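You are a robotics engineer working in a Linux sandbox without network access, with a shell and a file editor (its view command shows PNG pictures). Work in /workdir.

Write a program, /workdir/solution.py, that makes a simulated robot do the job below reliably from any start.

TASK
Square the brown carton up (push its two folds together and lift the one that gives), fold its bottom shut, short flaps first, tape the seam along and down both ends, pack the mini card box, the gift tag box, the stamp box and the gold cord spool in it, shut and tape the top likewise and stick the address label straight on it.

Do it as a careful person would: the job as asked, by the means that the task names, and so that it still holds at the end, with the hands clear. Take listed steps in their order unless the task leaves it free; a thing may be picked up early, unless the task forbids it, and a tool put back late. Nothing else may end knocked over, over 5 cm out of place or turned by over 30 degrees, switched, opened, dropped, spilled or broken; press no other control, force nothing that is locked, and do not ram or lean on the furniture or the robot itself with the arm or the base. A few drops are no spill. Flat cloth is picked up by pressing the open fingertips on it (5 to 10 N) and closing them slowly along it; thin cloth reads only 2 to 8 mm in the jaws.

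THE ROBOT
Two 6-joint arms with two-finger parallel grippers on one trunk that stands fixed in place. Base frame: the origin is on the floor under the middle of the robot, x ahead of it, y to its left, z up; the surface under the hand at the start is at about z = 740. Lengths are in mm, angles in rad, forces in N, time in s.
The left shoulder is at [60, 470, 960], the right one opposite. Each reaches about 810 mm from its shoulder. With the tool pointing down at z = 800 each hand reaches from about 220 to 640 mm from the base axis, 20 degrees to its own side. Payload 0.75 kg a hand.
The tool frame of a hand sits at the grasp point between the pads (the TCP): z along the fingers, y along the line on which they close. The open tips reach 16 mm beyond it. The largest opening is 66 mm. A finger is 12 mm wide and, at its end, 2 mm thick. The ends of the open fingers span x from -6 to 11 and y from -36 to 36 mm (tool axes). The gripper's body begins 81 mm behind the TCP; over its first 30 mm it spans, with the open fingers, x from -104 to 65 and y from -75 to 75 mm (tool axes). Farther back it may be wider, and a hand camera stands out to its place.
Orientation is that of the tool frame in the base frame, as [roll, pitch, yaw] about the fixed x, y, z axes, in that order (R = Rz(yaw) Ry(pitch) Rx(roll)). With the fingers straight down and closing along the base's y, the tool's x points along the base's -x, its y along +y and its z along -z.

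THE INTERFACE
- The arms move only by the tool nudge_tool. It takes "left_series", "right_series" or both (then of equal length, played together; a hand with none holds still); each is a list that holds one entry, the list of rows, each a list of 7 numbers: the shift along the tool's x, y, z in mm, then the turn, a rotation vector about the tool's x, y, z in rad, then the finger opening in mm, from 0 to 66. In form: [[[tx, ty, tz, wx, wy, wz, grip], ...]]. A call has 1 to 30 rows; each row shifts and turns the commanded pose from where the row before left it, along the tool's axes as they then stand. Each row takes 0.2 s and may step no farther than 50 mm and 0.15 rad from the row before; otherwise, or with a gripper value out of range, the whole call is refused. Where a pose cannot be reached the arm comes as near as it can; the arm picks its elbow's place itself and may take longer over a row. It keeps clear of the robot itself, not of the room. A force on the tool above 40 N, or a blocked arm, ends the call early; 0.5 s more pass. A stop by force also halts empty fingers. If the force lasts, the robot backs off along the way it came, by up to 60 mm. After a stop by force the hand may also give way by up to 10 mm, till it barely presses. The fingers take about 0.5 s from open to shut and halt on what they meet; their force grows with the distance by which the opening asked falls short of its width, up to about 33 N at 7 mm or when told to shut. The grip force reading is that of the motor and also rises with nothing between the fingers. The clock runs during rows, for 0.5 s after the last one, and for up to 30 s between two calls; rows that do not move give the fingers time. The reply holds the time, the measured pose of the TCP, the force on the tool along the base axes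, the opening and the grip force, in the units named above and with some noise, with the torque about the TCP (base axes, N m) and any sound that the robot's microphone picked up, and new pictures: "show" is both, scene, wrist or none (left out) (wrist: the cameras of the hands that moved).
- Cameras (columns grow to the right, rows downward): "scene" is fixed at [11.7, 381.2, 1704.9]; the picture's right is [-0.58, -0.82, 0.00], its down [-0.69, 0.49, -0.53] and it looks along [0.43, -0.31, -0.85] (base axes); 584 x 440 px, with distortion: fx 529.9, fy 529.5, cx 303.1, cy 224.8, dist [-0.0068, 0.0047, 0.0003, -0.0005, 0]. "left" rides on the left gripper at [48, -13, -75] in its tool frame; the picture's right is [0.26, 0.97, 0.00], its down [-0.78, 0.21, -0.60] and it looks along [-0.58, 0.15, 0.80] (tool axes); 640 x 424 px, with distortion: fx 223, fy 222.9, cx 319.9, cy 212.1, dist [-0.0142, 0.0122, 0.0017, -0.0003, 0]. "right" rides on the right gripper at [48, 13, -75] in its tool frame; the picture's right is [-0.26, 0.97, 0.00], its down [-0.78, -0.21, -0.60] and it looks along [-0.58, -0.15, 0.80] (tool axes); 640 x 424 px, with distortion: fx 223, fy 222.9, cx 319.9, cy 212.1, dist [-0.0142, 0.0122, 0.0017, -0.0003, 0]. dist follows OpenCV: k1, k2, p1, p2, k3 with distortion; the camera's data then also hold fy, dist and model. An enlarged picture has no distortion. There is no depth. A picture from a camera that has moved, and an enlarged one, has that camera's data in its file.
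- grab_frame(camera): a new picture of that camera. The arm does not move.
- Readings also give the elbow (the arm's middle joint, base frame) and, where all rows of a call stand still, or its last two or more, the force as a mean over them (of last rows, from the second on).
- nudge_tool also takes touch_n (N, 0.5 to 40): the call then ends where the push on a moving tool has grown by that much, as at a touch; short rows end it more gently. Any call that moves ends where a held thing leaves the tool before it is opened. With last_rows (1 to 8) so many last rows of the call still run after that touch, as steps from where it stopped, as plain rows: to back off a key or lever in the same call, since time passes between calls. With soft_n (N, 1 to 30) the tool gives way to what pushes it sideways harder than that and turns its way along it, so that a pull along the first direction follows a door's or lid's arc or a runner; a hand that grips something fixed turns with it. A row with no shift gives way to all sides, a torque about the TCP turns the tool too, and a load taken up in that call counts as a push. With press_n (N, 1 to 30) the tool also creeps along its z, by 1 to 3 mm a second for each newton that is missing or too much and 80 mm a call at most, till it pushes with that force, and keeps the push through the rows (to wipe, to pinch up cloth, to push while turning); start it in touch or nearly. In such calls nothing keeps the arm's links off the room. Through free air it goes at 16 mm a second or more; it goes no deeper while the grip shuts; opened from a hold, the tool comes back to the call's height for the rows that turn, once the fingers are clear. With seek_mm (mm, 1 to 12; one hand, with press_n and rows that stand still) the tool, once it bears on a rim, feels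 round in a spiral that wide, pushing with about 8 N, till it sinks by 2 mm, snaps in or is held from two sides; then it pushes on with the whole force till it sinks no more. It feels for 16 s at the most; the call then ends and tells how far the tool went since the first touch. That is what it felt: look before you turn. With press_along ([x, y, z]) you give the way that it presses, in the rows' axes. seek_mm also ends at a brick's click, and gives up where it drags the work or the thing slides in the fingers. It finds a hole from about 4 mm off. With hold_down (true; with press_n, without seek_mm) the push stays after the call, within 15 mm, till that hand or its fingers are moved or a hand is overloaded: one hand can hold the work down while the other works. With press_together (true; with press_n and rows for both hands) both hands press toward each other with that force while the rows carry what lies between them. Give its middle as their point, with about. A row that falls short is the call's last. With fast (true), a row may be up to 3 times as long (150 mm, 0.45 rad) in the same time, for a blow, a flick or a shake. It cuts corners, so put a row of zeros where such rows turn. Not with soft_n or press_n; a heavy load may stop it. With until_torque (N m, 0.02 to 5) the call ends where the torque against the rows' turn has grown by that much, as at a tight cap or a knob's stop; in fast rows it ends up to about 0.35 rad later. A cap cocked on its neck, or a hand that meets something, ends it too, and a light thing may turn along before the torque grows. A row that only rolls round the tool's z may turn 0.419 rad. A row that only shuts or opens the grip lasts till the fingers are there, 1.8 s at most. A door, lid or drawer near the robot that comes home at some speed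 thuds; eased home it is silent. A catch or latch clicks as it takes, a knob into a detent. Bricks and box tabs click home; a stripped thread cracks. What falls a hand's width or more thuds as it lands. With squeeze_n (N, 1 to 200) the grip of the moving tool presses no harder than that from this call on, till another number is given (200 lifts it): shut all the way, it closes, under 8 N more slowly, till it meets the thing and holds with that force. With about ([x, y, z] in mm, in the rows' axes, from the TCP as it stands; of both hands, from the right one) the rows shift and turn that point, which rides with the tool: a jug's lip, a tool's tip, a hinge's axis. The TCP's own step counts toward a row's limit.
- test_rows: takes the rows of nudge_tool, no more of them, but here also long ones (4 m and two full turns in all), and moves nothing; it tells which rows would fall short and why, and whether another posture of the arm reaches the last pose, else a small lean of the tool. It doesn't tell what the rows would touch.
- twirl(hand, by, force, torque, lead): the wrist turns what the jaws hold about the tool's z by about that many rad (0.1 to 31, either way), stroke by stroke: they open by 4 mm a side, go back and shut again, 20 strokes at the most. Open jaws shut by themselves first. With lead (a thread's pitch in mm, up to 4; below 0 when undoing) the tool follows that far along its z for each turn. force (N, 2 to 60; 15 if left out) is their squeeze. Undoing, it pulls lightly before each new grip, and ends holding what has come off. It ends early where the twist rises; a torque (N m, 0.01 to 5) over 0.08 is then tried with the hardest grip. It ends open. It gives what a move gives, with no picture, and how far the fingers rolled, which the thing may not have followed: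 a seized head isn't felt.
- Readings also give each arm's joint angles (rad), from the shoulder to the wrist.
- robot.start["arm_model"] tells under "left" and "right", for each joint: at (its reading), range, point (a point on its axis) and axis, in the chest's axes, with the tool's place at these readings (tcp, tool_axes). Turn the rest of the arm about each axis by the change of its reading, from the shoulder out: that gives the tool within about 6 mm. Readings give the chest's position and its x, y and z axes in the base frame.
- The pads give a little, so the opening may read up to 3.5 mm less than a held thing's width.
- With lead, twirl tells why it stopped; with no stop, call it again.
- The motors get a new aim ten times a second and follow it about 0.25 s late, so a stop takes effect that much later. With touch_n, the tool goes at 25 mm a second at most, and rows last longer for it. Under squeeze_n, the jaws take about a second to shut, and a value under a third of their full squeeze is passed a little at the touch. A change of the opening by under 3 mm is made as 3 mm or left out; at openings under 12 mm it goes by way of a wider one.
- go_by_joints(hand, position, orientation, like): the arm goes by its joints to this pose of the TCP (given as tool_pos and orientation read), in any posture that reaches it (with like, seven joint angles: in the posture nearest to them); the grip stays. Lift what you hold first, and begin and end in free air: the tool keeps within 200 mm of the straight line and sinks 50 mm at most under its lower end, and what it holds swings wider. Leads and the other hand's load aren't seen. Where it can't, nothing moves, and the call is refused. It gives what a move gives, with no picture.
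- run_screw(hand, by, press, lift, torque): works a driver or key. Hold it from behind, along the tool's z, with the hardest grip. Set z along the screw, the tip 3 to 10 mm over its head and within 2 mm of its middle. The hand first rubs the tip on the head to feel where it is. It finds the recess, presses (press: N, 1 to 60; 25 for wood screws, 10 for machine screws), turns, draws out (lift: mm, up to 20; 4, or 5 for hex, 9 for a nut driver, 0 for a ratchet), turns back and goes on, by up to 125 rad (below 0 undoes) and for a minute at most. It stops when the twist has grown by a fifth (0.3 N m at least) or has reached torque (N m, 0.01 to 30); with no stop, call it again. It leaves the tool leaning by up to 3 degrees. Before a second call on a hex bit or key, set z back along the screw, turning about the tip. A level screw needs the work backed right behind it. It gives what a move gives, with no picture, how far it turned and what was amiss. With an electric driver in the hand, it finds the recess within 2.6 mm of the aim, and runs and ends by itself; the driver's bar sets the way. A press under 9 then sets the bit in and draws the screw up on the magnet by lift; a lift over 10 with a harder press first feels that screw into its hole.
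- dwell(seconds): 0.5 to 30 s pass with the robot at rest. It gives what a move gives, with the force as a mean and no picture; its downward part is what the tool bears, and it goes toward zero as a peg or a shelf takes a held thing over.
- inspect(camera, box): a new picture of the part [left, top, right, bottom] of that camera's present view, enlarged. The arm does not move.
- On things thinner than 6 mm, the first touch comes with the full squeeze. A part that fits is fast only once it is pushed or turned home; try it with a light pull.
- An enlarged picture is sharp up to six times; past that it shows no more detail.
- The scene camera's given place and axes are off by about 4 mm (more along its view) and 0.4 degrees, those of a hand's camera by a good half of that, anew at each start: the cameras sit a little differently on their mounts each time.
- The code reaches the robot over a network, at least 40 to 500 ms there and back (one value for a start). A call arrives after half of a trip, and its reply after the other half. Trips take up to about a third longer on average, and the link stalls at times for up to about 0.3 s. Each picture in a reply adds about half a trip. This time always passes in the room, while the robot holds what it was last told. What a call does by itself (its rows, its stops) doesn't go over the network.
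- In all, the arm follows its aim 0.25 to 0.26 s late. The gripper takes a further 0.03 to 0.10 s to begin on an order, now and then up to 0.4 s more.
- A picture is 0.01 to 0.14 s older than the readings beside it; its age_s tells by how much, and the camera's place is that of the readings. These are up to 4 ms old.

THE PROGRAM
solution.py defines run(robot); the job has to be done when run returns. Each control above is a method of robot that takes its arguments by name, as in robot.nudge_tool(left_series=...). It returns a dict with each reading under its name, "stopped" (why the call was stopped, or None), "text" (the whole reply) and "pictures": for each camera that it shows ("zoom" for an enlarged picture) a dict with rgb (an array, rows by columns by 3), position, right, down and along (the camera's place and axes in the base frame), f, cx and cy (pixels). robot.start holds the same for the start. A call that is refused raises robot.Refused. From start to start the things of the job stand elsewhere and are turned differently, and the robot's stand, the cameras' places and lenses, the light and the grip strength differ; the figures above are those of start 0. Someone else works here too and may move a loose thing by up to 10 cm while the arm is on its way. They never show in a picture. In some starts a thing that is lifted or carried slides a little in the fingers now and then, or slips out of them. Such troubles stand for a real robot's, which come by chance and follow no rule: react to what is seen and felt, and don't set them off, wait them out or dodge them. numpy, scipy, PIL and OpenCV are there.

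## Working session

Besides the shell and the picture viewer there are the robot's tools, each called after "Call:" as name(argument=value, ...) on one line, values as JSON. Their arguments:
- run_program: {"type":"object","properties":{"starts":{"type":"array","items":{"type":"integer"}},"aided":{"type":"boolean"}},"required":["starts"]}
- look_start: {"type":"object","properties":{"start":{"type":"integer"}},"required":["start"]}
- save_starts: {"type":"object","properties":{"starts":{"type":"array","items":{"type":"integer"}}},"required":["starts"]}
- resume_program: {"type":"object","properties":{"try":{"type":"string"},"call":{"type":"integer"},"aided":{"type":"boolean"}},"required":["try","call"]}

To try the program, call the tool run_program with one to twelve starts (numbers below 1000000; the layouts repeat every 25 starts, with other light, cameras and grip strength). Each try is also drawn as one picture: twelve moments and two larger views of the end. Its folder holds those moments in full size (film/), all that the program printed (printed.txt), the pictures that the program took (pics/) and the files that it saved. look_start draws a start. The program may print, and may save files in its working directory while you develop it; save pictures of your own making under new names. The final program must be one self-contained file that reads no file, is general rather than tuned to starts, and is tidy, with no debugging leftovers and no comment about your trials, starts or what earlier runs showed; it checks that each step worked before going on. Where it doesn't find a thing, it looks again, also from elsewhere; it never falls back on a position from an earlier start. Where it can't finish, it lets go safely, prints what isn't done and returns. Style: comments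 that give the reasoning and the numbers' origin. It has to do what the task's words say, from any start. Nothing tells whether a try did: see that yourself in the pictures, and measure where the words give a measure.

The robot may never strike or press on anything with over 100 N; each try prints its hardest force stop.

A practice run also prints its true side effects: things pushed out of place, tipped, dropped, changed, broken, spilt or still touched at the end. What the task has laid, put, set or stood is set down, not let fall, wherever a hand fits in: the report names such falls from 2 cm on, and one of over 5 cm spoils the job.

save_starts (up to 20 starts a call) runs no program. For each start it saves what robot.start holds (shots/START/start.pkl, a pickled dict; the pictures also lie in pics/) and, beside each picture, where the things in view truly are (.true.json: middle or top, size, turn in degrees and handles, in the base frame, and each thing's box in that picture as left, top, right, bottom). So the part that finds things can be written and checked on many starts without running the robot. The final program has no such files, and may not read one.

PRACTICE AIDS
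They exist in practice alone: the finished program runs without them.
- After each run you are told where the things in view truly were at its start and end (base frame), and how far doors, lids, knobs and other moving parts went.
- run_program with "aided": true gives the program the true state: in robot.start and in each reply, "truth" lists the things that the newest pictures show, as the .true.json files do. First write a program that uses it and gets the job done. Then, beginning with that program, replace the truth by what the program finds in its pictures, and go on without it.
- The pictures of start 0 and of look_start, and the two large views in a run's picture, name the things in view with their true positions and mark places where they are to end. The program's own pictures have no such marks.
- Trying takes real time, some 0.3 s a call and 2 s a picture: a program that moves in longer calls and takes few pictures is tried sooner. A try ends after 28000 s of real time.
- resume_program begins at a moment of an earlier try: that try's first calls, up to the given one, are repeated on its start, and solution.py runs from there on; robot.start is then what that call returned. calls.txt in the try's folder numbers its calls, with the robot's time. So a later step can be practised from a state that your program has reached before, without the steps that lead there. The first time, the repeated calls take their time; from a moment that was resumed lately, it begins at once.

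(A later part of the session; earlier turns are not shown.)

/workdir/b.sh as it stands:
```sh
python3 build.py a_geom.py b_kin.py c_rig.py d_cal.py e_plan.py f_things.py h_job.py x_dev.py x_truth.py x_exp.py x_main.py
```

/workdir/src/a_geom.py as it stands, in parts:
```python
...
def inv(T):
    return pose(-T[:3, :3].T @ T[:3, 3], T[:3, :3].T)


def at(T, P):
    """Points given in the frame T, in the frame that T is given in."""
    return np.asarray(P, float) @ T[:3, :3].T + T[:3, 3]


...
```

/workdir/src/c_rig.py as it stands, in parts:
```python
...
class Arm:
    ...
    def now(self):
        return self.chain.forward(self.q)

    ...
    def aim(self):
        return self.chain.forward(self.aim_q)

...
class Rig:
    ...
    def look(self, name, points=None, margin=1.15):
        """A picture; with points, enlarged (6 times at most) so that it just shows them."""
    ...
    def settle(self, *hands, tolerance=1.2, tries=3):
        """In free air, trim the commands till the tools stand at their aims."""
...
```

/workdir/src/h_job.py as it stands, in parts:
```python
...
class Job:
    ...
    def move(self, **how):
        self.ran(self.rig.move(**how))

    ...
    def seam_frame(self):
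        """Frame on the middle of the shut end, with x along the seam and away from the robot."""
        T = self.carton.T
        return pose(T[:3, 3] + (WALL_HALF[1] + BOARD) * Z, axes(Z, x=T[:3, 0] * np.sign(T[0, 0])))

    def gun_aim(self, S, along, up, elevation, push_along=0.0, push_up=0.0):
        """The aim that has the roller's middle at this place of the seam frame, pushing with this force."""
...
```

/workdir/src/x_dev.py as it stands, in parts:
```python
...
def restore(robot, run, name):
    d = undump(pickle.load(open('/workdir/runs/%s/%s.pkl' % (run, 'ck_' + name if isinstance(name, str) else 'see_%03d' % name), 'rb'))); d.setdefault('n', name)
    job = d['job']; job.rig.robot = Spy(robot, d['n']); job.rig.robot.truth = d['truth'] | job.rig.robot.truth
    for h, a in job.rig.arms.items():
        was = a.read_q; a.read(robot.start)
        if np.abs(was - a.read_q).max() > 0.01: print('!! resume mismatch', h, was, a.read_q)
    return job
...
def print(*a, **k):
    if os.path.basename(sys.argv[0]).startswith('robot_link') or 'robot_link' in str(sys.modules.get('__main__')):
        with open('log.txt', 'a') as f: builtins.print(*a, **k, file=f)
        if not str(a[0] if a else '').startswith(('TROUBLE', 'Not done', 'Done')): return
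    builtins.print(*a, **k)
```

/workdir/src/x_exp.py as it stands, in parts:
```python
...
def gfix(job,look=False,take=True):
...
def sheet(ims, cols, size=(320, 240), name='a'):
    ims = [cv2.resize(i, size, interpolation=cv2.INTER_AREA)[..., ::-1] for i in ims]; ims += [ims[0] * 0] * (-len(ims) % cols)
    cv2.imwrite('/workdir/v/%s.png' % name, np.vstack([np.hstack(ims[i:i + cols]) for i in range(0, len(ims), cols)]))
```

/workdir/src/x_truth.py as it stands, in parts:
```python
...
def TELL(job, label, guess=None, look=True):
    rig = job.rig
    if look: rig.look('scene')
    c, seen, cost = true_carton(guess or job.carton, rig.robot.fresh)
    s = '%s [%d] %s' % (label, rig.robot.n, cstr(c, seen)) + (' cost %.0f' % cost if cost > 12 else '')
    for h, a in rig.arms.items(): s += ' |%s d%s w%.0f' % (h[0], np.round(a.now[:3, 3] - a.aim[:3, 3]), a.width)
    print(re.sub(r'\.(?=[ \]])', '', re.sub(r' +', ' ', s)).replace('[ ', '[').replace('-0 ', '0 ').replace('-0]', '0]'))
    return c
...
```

```bash
cd /workdir; sed 's/  */ /g' runs/074*/log.txt | grep -v "\] heard" | cut -c1-130
```

```text
 gun t1053 [8. 3. 5.] swivel 6.4 pry 0.9 roller [145. -2. 77.] axis [ -0. -57. 0.] elev 102 F [ 8.4 4. -8.9]
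go ((100, 22, 100),) [ 10. 4. -10.]
go ((100, 12, 100, 0, -7),) heard: rip [ 1. -0. 4.]
 gun t1059 [8. 2. 4.] swivel 6.7 pry 0.6 roller [105. -3. 62.] axis [ -0. -57. 1.] elev 98 F [ 1. -0.2 4.5]
retouch
go ((100, 22, 100),) [ 2. 0. -11.]
go ((100, 12, 100, 0, -7),) [-2. -1. 5.]
go ((70, 12, 100, 0, -7),) heard: rip [ 8. 4. -2.]
 gun t1065 [7. 3. 5.] swivel 6.7 pry 0.4 roller [78. -3. 62.] axis [ -0. -57. 1.] elev 98 F [ 8.3 3.5 -1.5]
retouch
go ((70, 22, 100),) [ 1. 0. -11.]
go ((70, 12, 100, 0, -7),) heard: rip [-1. -0. 4.]
go ((55, 12, 100, 0, -7),) [ 8. 4. -3.]
reverse
go ((62, 12, 100, 0, -7),) [-8. -3. 3.]
go ((70, 12, 100, 0, -7),) [-6. -3. 1.]
go ((80, 12, 100, 0, -7),) heard: rip [-8. -3. 2.]
go ((95, 12, 100, 0, -7),) heard: rip [-9. -3. 1.]
 gun t1077 [7. 3. 5.] swivel 6.8 pry -0.1 roller [96. -4. 63.] axis [ 0. -57. 1.] elev 99 F [-9. -3.3 1.4]
go ((60, 12, 100, 0, -7),) heard: rip [ 8. 4. -4.]
 gun t1080 [7. 3. 5.] swivel 7.0 pry -0.1 roller [67. -5. 62.] axis [ -0. -57. 1.] elev 99 F [ 8. 3.8 -4.1]
lift
go ((60, 30, 100),) [ 0. -0. -10.]
go ((60, 45, 100),) [ 1. -0. -12.]
go ((60, 60, 100),) [ 1. 0. -10.]
 gun t1086 [7. 3. 5.] swivel 6.5 pry 0.4 roller [ 58. 0. 115.] axis [ -0. -57. -0.] elev 100 F [ 1.1 0.1 -10.5]
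go ((60, 80, 100),) [ 1. 1. -11.]
 gun t1088 [7. 4. 5.] swivel 6.9 pry -0.0 roller [ 57. -1. 136.] axis [ 0. -57. 0.] elev 101 F [ 1.3 0.6 -10.8]
go ((60, 110, 100),) heard: snap [ 2. 1. -10.]
 gun t1090 [7. 4. 5.] swivel 6.6 pry 0.5 roller [ 58. -0. 165.] axis [ 0. -57. -0.] elev 100 F [ 2.1 0.9 -10.3]
gap 30
go ((105, 22, 100),) [-6. -3. -0.]
go ((105, 12, 100, 0, -7),) heard: rip [-1. 1. 4.]
go ((85, 12, 100, 0, -7),) heard: rip [ 8. 4. -3.]
go ((85, 22, 100),) [ 2. -0. -11.]
go ((55, 22, 100),) [10. 6. -9.]
 gun t1103 [7. 3. 5.] swivel 7.0 pry -0.0 roller [55. -0. 79.] axis [ 0. -57. 0.] elev 101 F [10.3 5.5 -9. ]
go ((55, 12, 100, 0, -7),) heard: rip [1. 1. 4.]
 gun t1106 [8. 2. 5.] swivel 7.2 pry 0.2 roller [59. -5. 62.] axis [ 0. -57. 1.] elev 99 F [0.9 1.1 4.2]
go ((15, 12, 100, 0, -7),) heard: rip [ 8. 5. -3.]
go ((15, 110, 100),) heard: snap [ -0. 1. -11.]
gap 45
go ((105, 22, 100),) [-9. -3. -3.]
go ((105, 12, 100, 0, -7),) heard: rip [1. 0. 6.]
go ((85, 12, 100, 0, -7),) heard: rip [ 9. 4. -3.]
go ((85, 22, 100),) [ 2. 1. -10.]
go ((40, 22, 100),) [ 9. 6. -9.]
 gun t1127 [7. 3. 5.] swivel 6.7 pry -0.2 roller [37. 1. 79.] axis [ 0. -57. -0.] elev 101 F [ 8.9 6.5 -9.3]
go ((40, 12, 100, 0, -7),) heard: rip [1. 2. 4.]
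 gun t1129 [8. 3. 5.] swivel 7.2 pry 0.0 roller [42. -5. 62.] axis [ 0. -57. 1.] elev 99 F [0.7 1.7 3.7]
go ((15, 12, 100, 0, -7),) heard: rip [ 8. 4. -1.]
go ((15, 110, 100),) heard: snap [ 0. 1. -11.]
gap 60
go ((105, 22, 100),) [-9. -4. -2.]
go ((105, 12, 100, 0, -7),) heard: rip [2. 0. 3.]
go ((85, 12, 100, 0, -7),) heard: rip [ 8. 3. -3.]
go ((85, 22, 100),) [ 1. 0. -10.]
go ((25, 22, 100),) [ 9. 6. -10.]
 gun t1151 [6. 3. 5.] swivel 5.6 pry -0.3 roller [23. 3. 80.] axis [ -0. -57. -1.] elev 101 F [ 9. 5.5 -10.2]
go ((25, 12, 100, 0, -7),) heard: snap, rip [-2. -2. 5.]
 gun t1153 [7. 2. 5.] swivel 6.3 pry -0.1 roller [29. -2. 62.] axis [ 0. -57. 0.] elev 99 F [-1.5 -1.8 5.1]
go ((15, 12, 100, 0, -7),) [ 8. 4. -1.]
go ((15, 110, 100),) heard: snap [ 1. 2. -11.]
end [595] K[423 -15 792] hd -35 up[0 0 57] skew 92 F0[93,90,90,90] F1[?,?,?,?] |l d[7 -15 41] w44 |r d[0 1 0] w22
```

View /workdir/v/a.png

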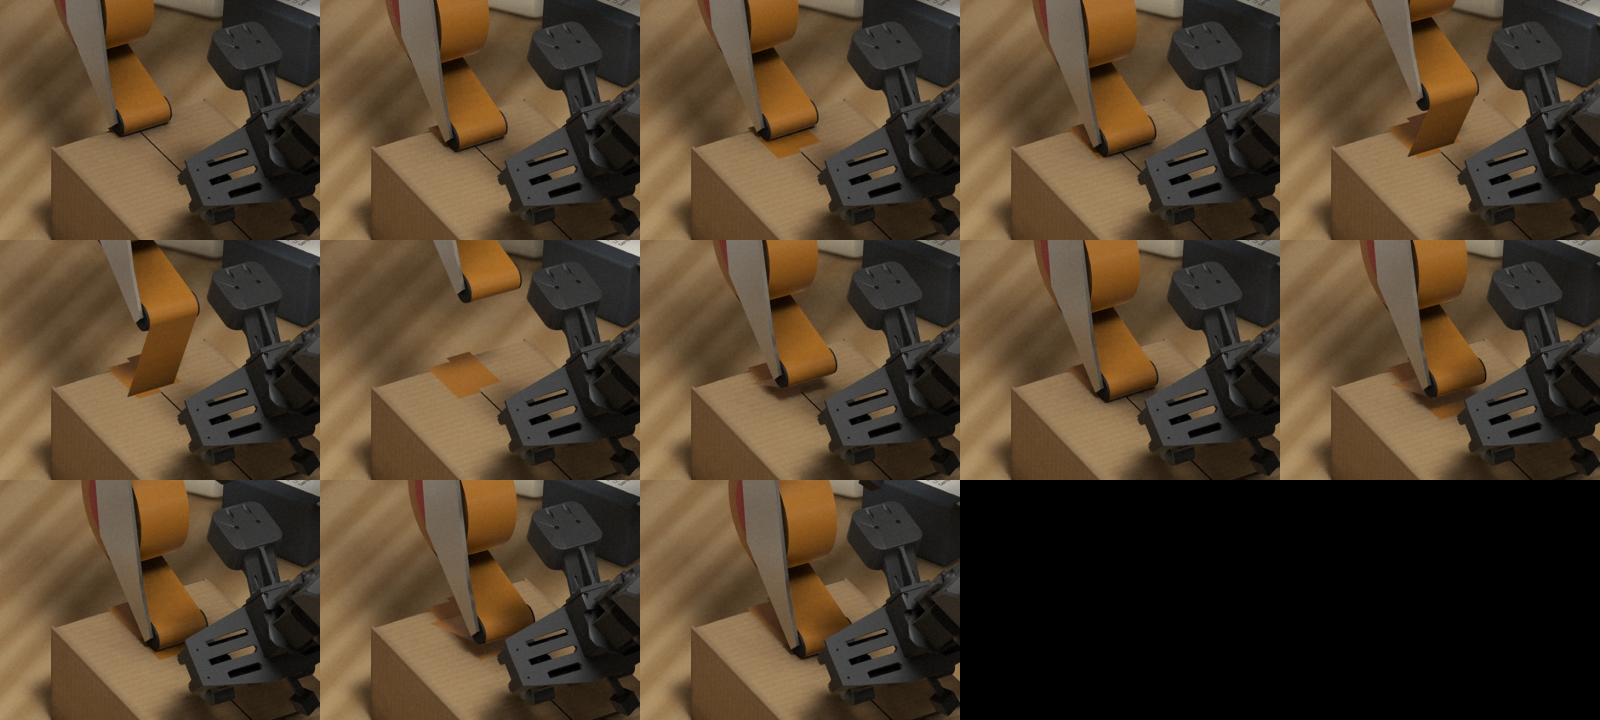

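```bash
cd /workdir
cat > src/x_main.py <<'EOF'
TRACE = False
def run(robot):
    self = job = restore(robot, '072_start47', 538); rig = job.rig; rig.heard = ''; ims = []
    rig.robot.fresh = rig.robot.truth; gfix(job); S = self.seam_frame()
    def go(*stops, speed=40, pic=True):
        rig.heard = ''; rig.move(right=[self.gun_aim(S, *stop) for stop in stops], speed=speed, rest=1); print('go', stops, rig.heard, np.round(rig.right.force), rig.right.width)
        if pic: snap()
    def snap():
        G = rig.right.now @ inv(job.grip)
        ims.append(rig.look('right', at(G, [[i, j, k] for i in (-220, -100) for j in (-10, 80) for k in (-20, 20)])).rgb)
        ims.append(rig.look('scene', at(G, [[i, j, k] for i in (-220, 40) for j in (-50, 80) for k in (-40, 40)])).rgb); gfix(job, False, False)
    rig.move(right=self.gun_aim(S, 145, -45, 108), rest=1)
    rig.settle("right")
    go((125, -45, 108, -4), (125, -45, 108, -5.5))
    go((125, -8, 108, -5.5))
    go((125, 0, 105, -2.5), (124, 10, 102, -1.5), (118, 19, 102, -0.5), (102, 19, 100))
    go((100, 12, 100, 0, -7), (20, 12, 95, 0, -7))
    TELL(job, 'end')
    sheet(ims, 4, (420, 300))
EOF
sh b.sh
```

```text
(no output)
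```

Call:
resume_program(try="072_start47", call=538, aided=true)

```text
start 47: the program ran to its end; ended at 1074 s after 17 calls; force stops 0; side effects: swap gun is still touched; swap back top is still touched; swap front top is still touched; picture: runs/075_start47/film.png
truly, at the start (base frame, mm): brown carton middle [499.0, 164.0, 742.0], turned -103.0 degrees; mini card box middle [587.0, 410.0, 761.0], turned -89.0 degrees; brown carton inside top [456.0, 174.0, 823.0], turned -103.0 degrees; gift tag box middle [497.0, 407.0, 758.0], turned -94.0 degrees; stamp box middle [409.0, 456.0, 759.0], turned -87.0 degrees; gold cord spool middle [408.0, 361.0, 761.0], turned 89.0 degrees; address label middle [452.0, -427.0, 815.0], turned -104.0 degrees; brown carton back bottom flap middle [374.0, 29.0, 751.0], turned to 0.0 degrees (shut 90.0, open 0.0); brown carton left bottom flap middle [421.0, 213.0, 748.0], turned to 0.0 degrees (shut 90.0, open 0.0); brown carton back wall middle [463.0, 8.0, 751.0], turned to 178.0 degrees (shut 90.0, open 0.0); brown carton front bottom flap middle [410.0, 185.0, 742.0], turned to 0.0 degrees (shut 90.0, open 0.0); goods tray middle [497.0, 412.0, 745.0], turned -91.0 degrees; brown carton left wall middle [506.0, 193.0, 748.0], turned to 2.0 degrees (shut 90.0, open 0.0); brown carton back top flap middle [552.0, -12.0, 751.0], turned to 0.0 degrees (shut 90.0, open 0.0); brown carton left top flap middle [591.0, 174.0, 748.0], turned to 0.0 degrees (shut 90.0, open 0.0); red tape gun middle [513.0, -247.0, 769.0], turned -13.0 degrees
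truly, at the end (base frame, mm): brown carton middle [467.0, 54.0, 792.0], turned -36.0 degrees; address label middle [452.0, -427.0, 815.0], turned -104.0 degrees; brown carton left top flap middle [365.0, 28.0, 839.0], turned to 90.3 degrees (shut 90.0, open 0.0); brown carton front top flap middle [444.0, 21.0, 843.0], turned to 90.3 degrees (shut 90.0, open 0.0); brown carton back top flap middle [401.0, -49.0, 843.0], turned to 90.4 degrees (shut 90.0, open 0.0); red tape gun middle [486.0, -62.0, 990.0], turned 142.0 degrees; brown carton left wall middle [331.0, 51.0, 792.0], turned to 87.6 degrees (shut 90.0, open 0.0); brown carton back wall middle [377.0, -83.0, 792.0], turned to 92.4 degrees (shut 90.0, open 0.0); brown carton right top flap middle [479.0, -57.0, 837.0], turned to 93.2 degrees (shut 90.0, open 0.0); brown carton right wall middle [513.0, -79.0, 792.0], turned to 87.6 degrees (shut 90.0, open 0.0); goods tray middle [497.0, 412.0, 745.0], turned -91.0 degrees
truly, parts that move: brown carton back bottom flap turns from 90 (shut) to 0 (open) degrees: 0 at the start, 0 to 0 on the way, 0 at the end; brown carton left bottom flap turns from 90 (shut) to 0 (open) degrees: 0 at the start, 0 to 0 on the way, 0 at the end; brown carton back wall turns from 90 (shut) to 0 (open) degrees: 178 at the start, 92.4 to 178 on the way, 92.4 at the end; brown carton front bottom flap turns from 90 (shut) to 0 (open) degrees: 0 at the start, 0 to 0 on the way, 0 at the end; brown carton left wall turns from 90 (shut) to 0 (open) degrees: 2 at the start, 2 to 87.6 on the way, 87.6 at the end; brown carton back top flap turns from 90 (shut) to 0 (open) degrees: 0 at the start, 0 to 90.4 on the way, 90.4 at the end; brown carton left top flap turns from 90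 (shut) to 0 (open) degrees: 0 at the start, 0 to 90.3 on the way, 90.3 at the end; brown carton front top flap turns from 90 (shut) to 0 (open) degrees: 90.3 at the start, 90.3 to 90.3 on the way, 90.3 at the end
```

```bash
cd /workdir; sed 's/  */ /g' runs/075*/log.txt | grep -v "\] heard" | cut -c1-150
```

```text
 gun t1053 [8. 3. 5.] swivel 6.4 pry 0.9 roller [145. -2. 77.] axis [ -0. -57. 0.] elev 102 F [ 8.4 4. -8.9]
go ((125, -45, 108, -4), (125, -45, 108, -5.5)) heard: rip, snap, rip [ 12. 0. -11.] 26.7
 gun t1061 [11. 5. 6.] swivel 4.6 pry 18.9 roller [133. 5. -5.] axis [ -1. -57. -1.] elev 104 F [ 12.2 0.5 -11. ]
go ((125, -8, 108, -5.5),) heard: snap, rip [ 5. -3. -11.] 27.0
 gun t1064 [9. 7. 6.] swivel 4.4 pry 19.3 roller [132. 5. 33.] axis [ -1. -57. -1.] elev 104 F [ 5.4 -2.7 -11.4]
go ((125, 0, 105, -2.5), (124, 10, 102, -1.5), (118, 19, 102, -0.5), (102, 19, 100)) [11. 4. -9.] 21.9
 gun t1067 [15. 3. 5.] swivel 2.9 pry 1.7 roller [102. 9. 64.] axis [ -1. -57. -3.] elev 99 F [10.8 4.5 -8.6]
go ((100, 12, 100, 0, -7), (20, 12, 95, 0, -7)) heard: rip, rip, rip [7. 3. 0.] 21.9
 gun t1072 [14. 2. 6.] swivel 6.8 pry -1.2 roller [16. -2. 63.] axis [ -0. -57. 0.] elev 97 F [6.6 3.3 0. ]
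end [555] K[422 -14 792] hd -36 up[0 0 57] skew 92 F0[93,90,90,90] F1[?,?,?,?] |l d[6 -15 40] w44 |r d[3 -3 21] w22
```

View /workdir/v/a.png

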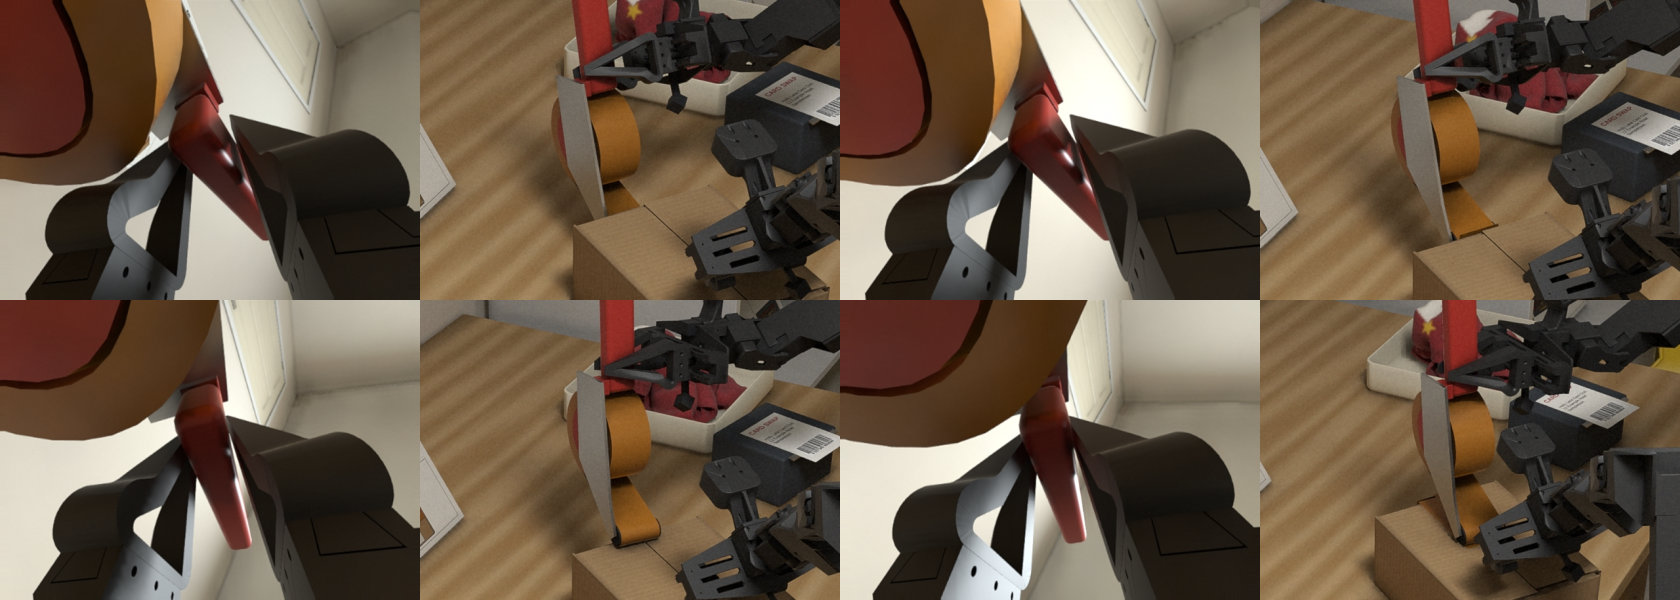

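```bash
cd /workdir; cat > src/x_main.py <<'EOF'
TRACE = False
def run(robot):
    self = job = restore(robot, '072_start47', 538); rig = job.rig; rig.heard = ''; ims = []
    rig.robot.fresh = rig.robot.truth; gfix(job); S = self.seam_frame()
    def go(*stops, speed=40, pic=False):
        rig.heard = ''; rig.move(right=[self.gun_aim(S, *stop) for stop in stops], speed=speed, spin=speed / 70, rest=1)
        if rig.heard or pic: print('go', stops[-1], rig.heard.replace('heard: ', ''), np.round(S[:3, :3].T @ (rig.right.now[:3, 3] - rig.right.aim[:3, 3])), rig.right.width)
        if pic: gfix(job, True, False)
    for e, f, v, z in ((108, 5.5, 12, -45), (108, 4.5, 40, -45), (125, 5.5, 40, -45), (140, 6, 40, -45), (140, 8, 40, -45), (108, 7, 40, -45)):
        print('wall', e, f, v, z)
        go((150, 30, e), (145, z, e), speed=120); rig.settle('right')
        go((125, z, e, -4), (125, z, e, -f), speed=v, pic=True)
        go((125, -12, e, -f), speed=v, pic=True)
        go((150, -12, e)); go((160, 100, 105), speed=120); gfix(job, True)
    for f in (1, 2, 3, 4):
        print('top', f); go((105, 25, 100), speed=120); go((105, 8, 100, 0, -f)); go((15, 8, 100, 0, -f), pic=True); go((40, 120, 100), speed=120)
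    TELL(job, 'end')
EOF
sh b.sh
```

```text
(no output)
```

Call:
resume_program(try="072_start47", call=538, aided=true)

```text
start 47: the program ran to its end; ended at 1192 s after 83 calls; force stops 0; side effects: swap gun is still touched; swap back top is still touched; swap front top is still touched; picture: runs/076_start47/film.png
truly, at the start (base frame, mm): brown carton middle [499.0, 164.0, 742.0], turned -103.0 degrees; mini card box middle [587.0, 410.0, 761.0], turned -89.0 degrees; brown carton inside top [456.0, 174.0, 823.0], turned -103.0 degrees; gift tag box middle [497.0, 407.0, 758.0], turned -94.0 degrees; stamp box middle [409.0, 456.0, 759.0], turned -87.0 degrees; gold cord spool middle [408.0, 361.0, 761.0], turned 89.0 degrees; address label middle [452.0, -427.0, 815.0], turned -104.0 degrees; brown carton back bottom flap middle [374.0, 29.0, 751.0], turned to 0.0 degrees (shut 90.0, open 0.0); brown carton left bottom flap middle [421.0, 213.0, 748.0], turned to 0.0 degrees (shut 90.0, open 0.0); brown carton back wall middle [463.0, 8.0, 751.0], turned to 178.0 degrees (shut 90.0, open 0.0); brown carton front bottom flap middle [410.0, 185.0, 742.0], turned to 0.0 degrees (shut 90.0, open 0.0); goods tray middle [497.0, 412.0, 745.0], turned -91.0 degrees; brown carton left wall middle [506.0, 193.0, 748.0], turned to 2.0 degrees (shut 90.0, open 0.0); brown carton back top flap middle [552.0, -12.0, 751.0], turned to 0.0 degrees (shut 90.0, open 0.0); brown carton left top flap middle [591.0, 174.0, 748.0], turned to 0.0 degrees (shut 90.0, open 0.0); red tape gun middle [513.0, -247.0, 769.0], turned -13.0 degrees
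truly, at the end (base frame, mm): brown carton middle [468.0, 54.0, 792.0], turned -36.0 degrees; address label middle [452.0, -427.0, 815.0], turned -104.0 degrees; brown carton left top flap middle [365.0, 28.0, 839.0], turned to 90.1 degrees (shut 90.0, open 0.0); brown carton front top flap middle [444.0, 21.0, 843.0], turned to 90.3 degrees (shut 90.0, open 0.0); brown carton back top flap middle [401.0, -50.0, 843.0], turned to 90.3 degrees (shut 90.0, open 0.0); brown carton left wall middle [331.0, 50.0, 792.0], turned to 87.7 degrees (shut 90.0, open 0.0); red tape gun middle [509.0, -72.0, 1103.0], turned 133.0 degrees; brown carton back wall middle [378.0, -83.0, 792.0], turned to 92.3 degrees (shut 90.0, open 0.0); brown carton right top flap middle [480.0, -57.0, 837.0], turned to 93.1 degrees (shut 90.0, open 0.0); brown carton right wall middle [513.0, -80.0, 792.0], turned to 87.7 degrees (shut 90.0, open 0.0); goods tray middle [497.0, 412.0, 745.0], turned -91.0 degrees
truly, parts that move: brown carton back bottom flap turns from 90 (shut) to 0 (open) degrees: 0 at the start, 0 to 0 on the way, 0 at the end; brown carton left bottom flap turns from 90 (shut) to 0 (open) degrees: 0 at the start, 0 to 0 on the way, 0 at the end; brown carton back wall turns from 90 (shut) to 0 (open) degrees: 178 at the start, 92.3 to 178 on the way, 92.3 at the end; brown carton front bottom flap turns from 90 (shut) to 0 (open) degrees: 0 at the start, 0 to 0 on the way, 0 at the end; brown carton left wall turns from 90 (shut) to 0 (open) degrees: 2 at the start, 2 to 87.7 on the way, 87.7 at the end; brown carton back top flap turns from 90 (shut) to 0 (open) degrees: 0 at the start, 0 to 90.3 on the way, 90.3 at the end; brown carton left top flap turns from 90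 (shut) to 0 (open) degrees: 0 at the start, 0 to 90.1 on the way, 90.1 at the end; brown carton front top flap turns from 90 (shut) to 0 (open) degrees: 90.3 at the start, 90.3 to 90.3 on the way, 90.3 at the end
```

```bash
cd /workdir; sed 's/  */ /g; s/ F .*//' runs/076*/log.txt | grep -v "\] heard" | cut -c1-150
```

```text
 gun t1053 [8. 3. 5.] swivel 6.4 pry 0.9 roller [145. -2. 77.] axis [ -0. -57. 0.] elev 102
wall 108 5.5 12 -45
go (125, -45, 108, -5.5) rip, snap, rip [24. -9. -3.] 26.5
 gun t1064 [10. 6. 5.] swivel 4.8 pry 17.5 roller [131. 3. -4.] axis [ -1. -57. -1.] elev 106
go (125, -12, 108, -5.5) snap, rip, rip [21. -5. -5.] 26.7
 gun t1068 [10. 6. 6.] swivel 4.7 pry 18.9 roller [131. 6. 26.] axis [ -1. -57. -1.] elev 104
go (160, 100, 105) snap [-1. 3. -4.] 21.9
 gun t1073 [16. 5. 6.] swivel 3.4 pry 2.1 roller [163. 12. 140.] axis [ -1. -57. -3.] elev 104
wall 108 4.5 40 -45
go (125, -45, 108, -4.5) rip, snap, rip [20. -7. -4.] 25.1
 gun t1081 [17. 7. 6.] swivel 2.0 pry 14.3 roller [131. 2. -3.] axis [ -1. -57. -1.] elev 106
go (125, -12, 108, -4.5) [16. -5. -6.] 25.4
 gun t1083 [17. 8. 6.] swivel 1.8 pry 14.9 roller [130. 5. 28.] axis [ -0. -57. -1.] elev 105
go (160, 100, 105) snap [ 2. 1. -4.] 21.9
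 gun t1088 [21. 4. 5.] swivel -0.9 pry 1.4 roller [156. 16. 147.] axis [ -2. -57. -4.] elev 106
wall 125 5.5 40 -45
go (125, -45, 125, -5.5) rip [25. -9. -0.] 25.4
 gun t1097 [22. 9. 6.] swivel -1.4 pry 15.1 roller [129. 3. -2.] axis [ 0. -57. -1.] elev 123
go (125, -12, 125, -5.5) rip [22. -8. -2.] 25.7
 gun t1100 [21. 10. 6.] swivel -2.3 pry 16.2 roller [131. 5. 28.] axis [ -0. -57. -1.] elev 122
go (160, 100, 105) snap [ 4. -0. -0.] 21.9
 gun t1105 [28. 4. 4.] swivel -6.3 pry 2.1 roller [163. 19. 147.] axis [ -2. -57. -5.] elev 105
wall 140 6 40 -45
go (125, -45, 140, -6) rip [ 24. -12. 2.] 24.8
 gun t1114 [26. 10. 5.] swivel -5.4 pry 13.7 roller [129. -3. -4.] axis [ 2. -57. -0.] elev 137
go (125, -12, 140, -6) snap, rip, snap, rip [ 21. -11. -7.] 25.4
 gun t1116 [26. 11. 5.] swivel -6.0 pry 15.5 roller [129. -3. 16.] axis [ 2. -57. -0.] elev 136
go (160, 100, 105) snap [-1. 1. -3.] 21.9
 gun t1121 [32. 5. 1.] swivel -11.4 pry 2.3 roller [158. 19. 147.] axis [ -1. -57. -5.] elev 105
wall 140 8 40 -45
go (125, -45, 140, -8) rip, snap, rip [ 33. -13. 6.] 27.3
 gun t1132 [31. 15. 2.] swivel -9.6 pry 20.2 roller [130. -3. -8.] axis [ 3. -57. -1.] elev 136
go (125, -12, 140, -8) [ 30. -15. -7.] 28.1
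 gun t1134 [31. 16. 3.] swivel -9.2 pry 21.9 roller [131. -9. 8.] axis [ 4. -57. -0.] elev 135
go (160, 100, 105) snap [-1. 1. -2.] 21.9
 gun t1140 [41. 5. -4.] swivel -17.3 pry 1.7 roller [154. 23. 145.] axis [ -2. -57. -6.] elev 106
wall 108 7 40 -45
go (125, -45, 108, -7) rip [ 32. -10. 3.] 28.6
 gun t1147 [41. 19. -3.] swivel -16.7 pry 22.4 roller [133. 1. 1.] axis [ 3. -57. -1.] elev 107
go (125, -12, 108, -7) rip [ 32. -10. -5.] 28.9
 gun t1149 [40. 20. -3.] swivel -16.9 pry 22.8 roller [133. -0. 27.] axis [ 3. -57. -1.] elev 108
go (160, 100, 105) snap [ 0. -0. -4.] 22.4
 gun t1154 [48. 8. -9.] swivel -21.9 pry 6.7 roller [174. 17. 136.] axis [ -1. -57. -5.] elev 100
top 1
go (15, 8, 100, 0, -1) [ 0. 0. -2.] 21.6
 gun t1161 [ 47. 5. -11.] swivel -26.2 pry 2.8 roller [ 2. 16. 63.] axis [ -2. -57. -4.] elev 104
top 2
go (15, 8, 100, 0, -2) [ 1. -0. -1.] 21.6
 gun t1170 [ 47. 4. -11.] swivel -25.2 pry 2.4 roller [-1. 11. 62.] axis [ -2. -57. -2.] elev 104
top 3
go (15, 8, 100, 0, -3) [ 0. -1. 2.] 21.6
 gun t1180 [ 47. 4. -11.] swivel -25.2 pry 2.3 roller [-2. 11. 62.] axis [ -2. -57. -2.] elev 104
top 4
go (15, 8, 100, 0, -4) rip [ 1. -0. 4.] 21.6
 gun t1189 [ 48. 4. -10.] swivel -24.5 pry 0.9 roller [-3. 8. 62.] axis [ -2. -57. -2.] elev 105
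go (40, 120, 100) snap [-0. -1. 5.] 21.6
end [621] K[423 -15 792] hd -36 up[0 0 57] skew 92 F0[93,90,90,90] F1[?,?,?,?] |l d[7 -15 41] w44 |r d[-1 -1 5] w22
```

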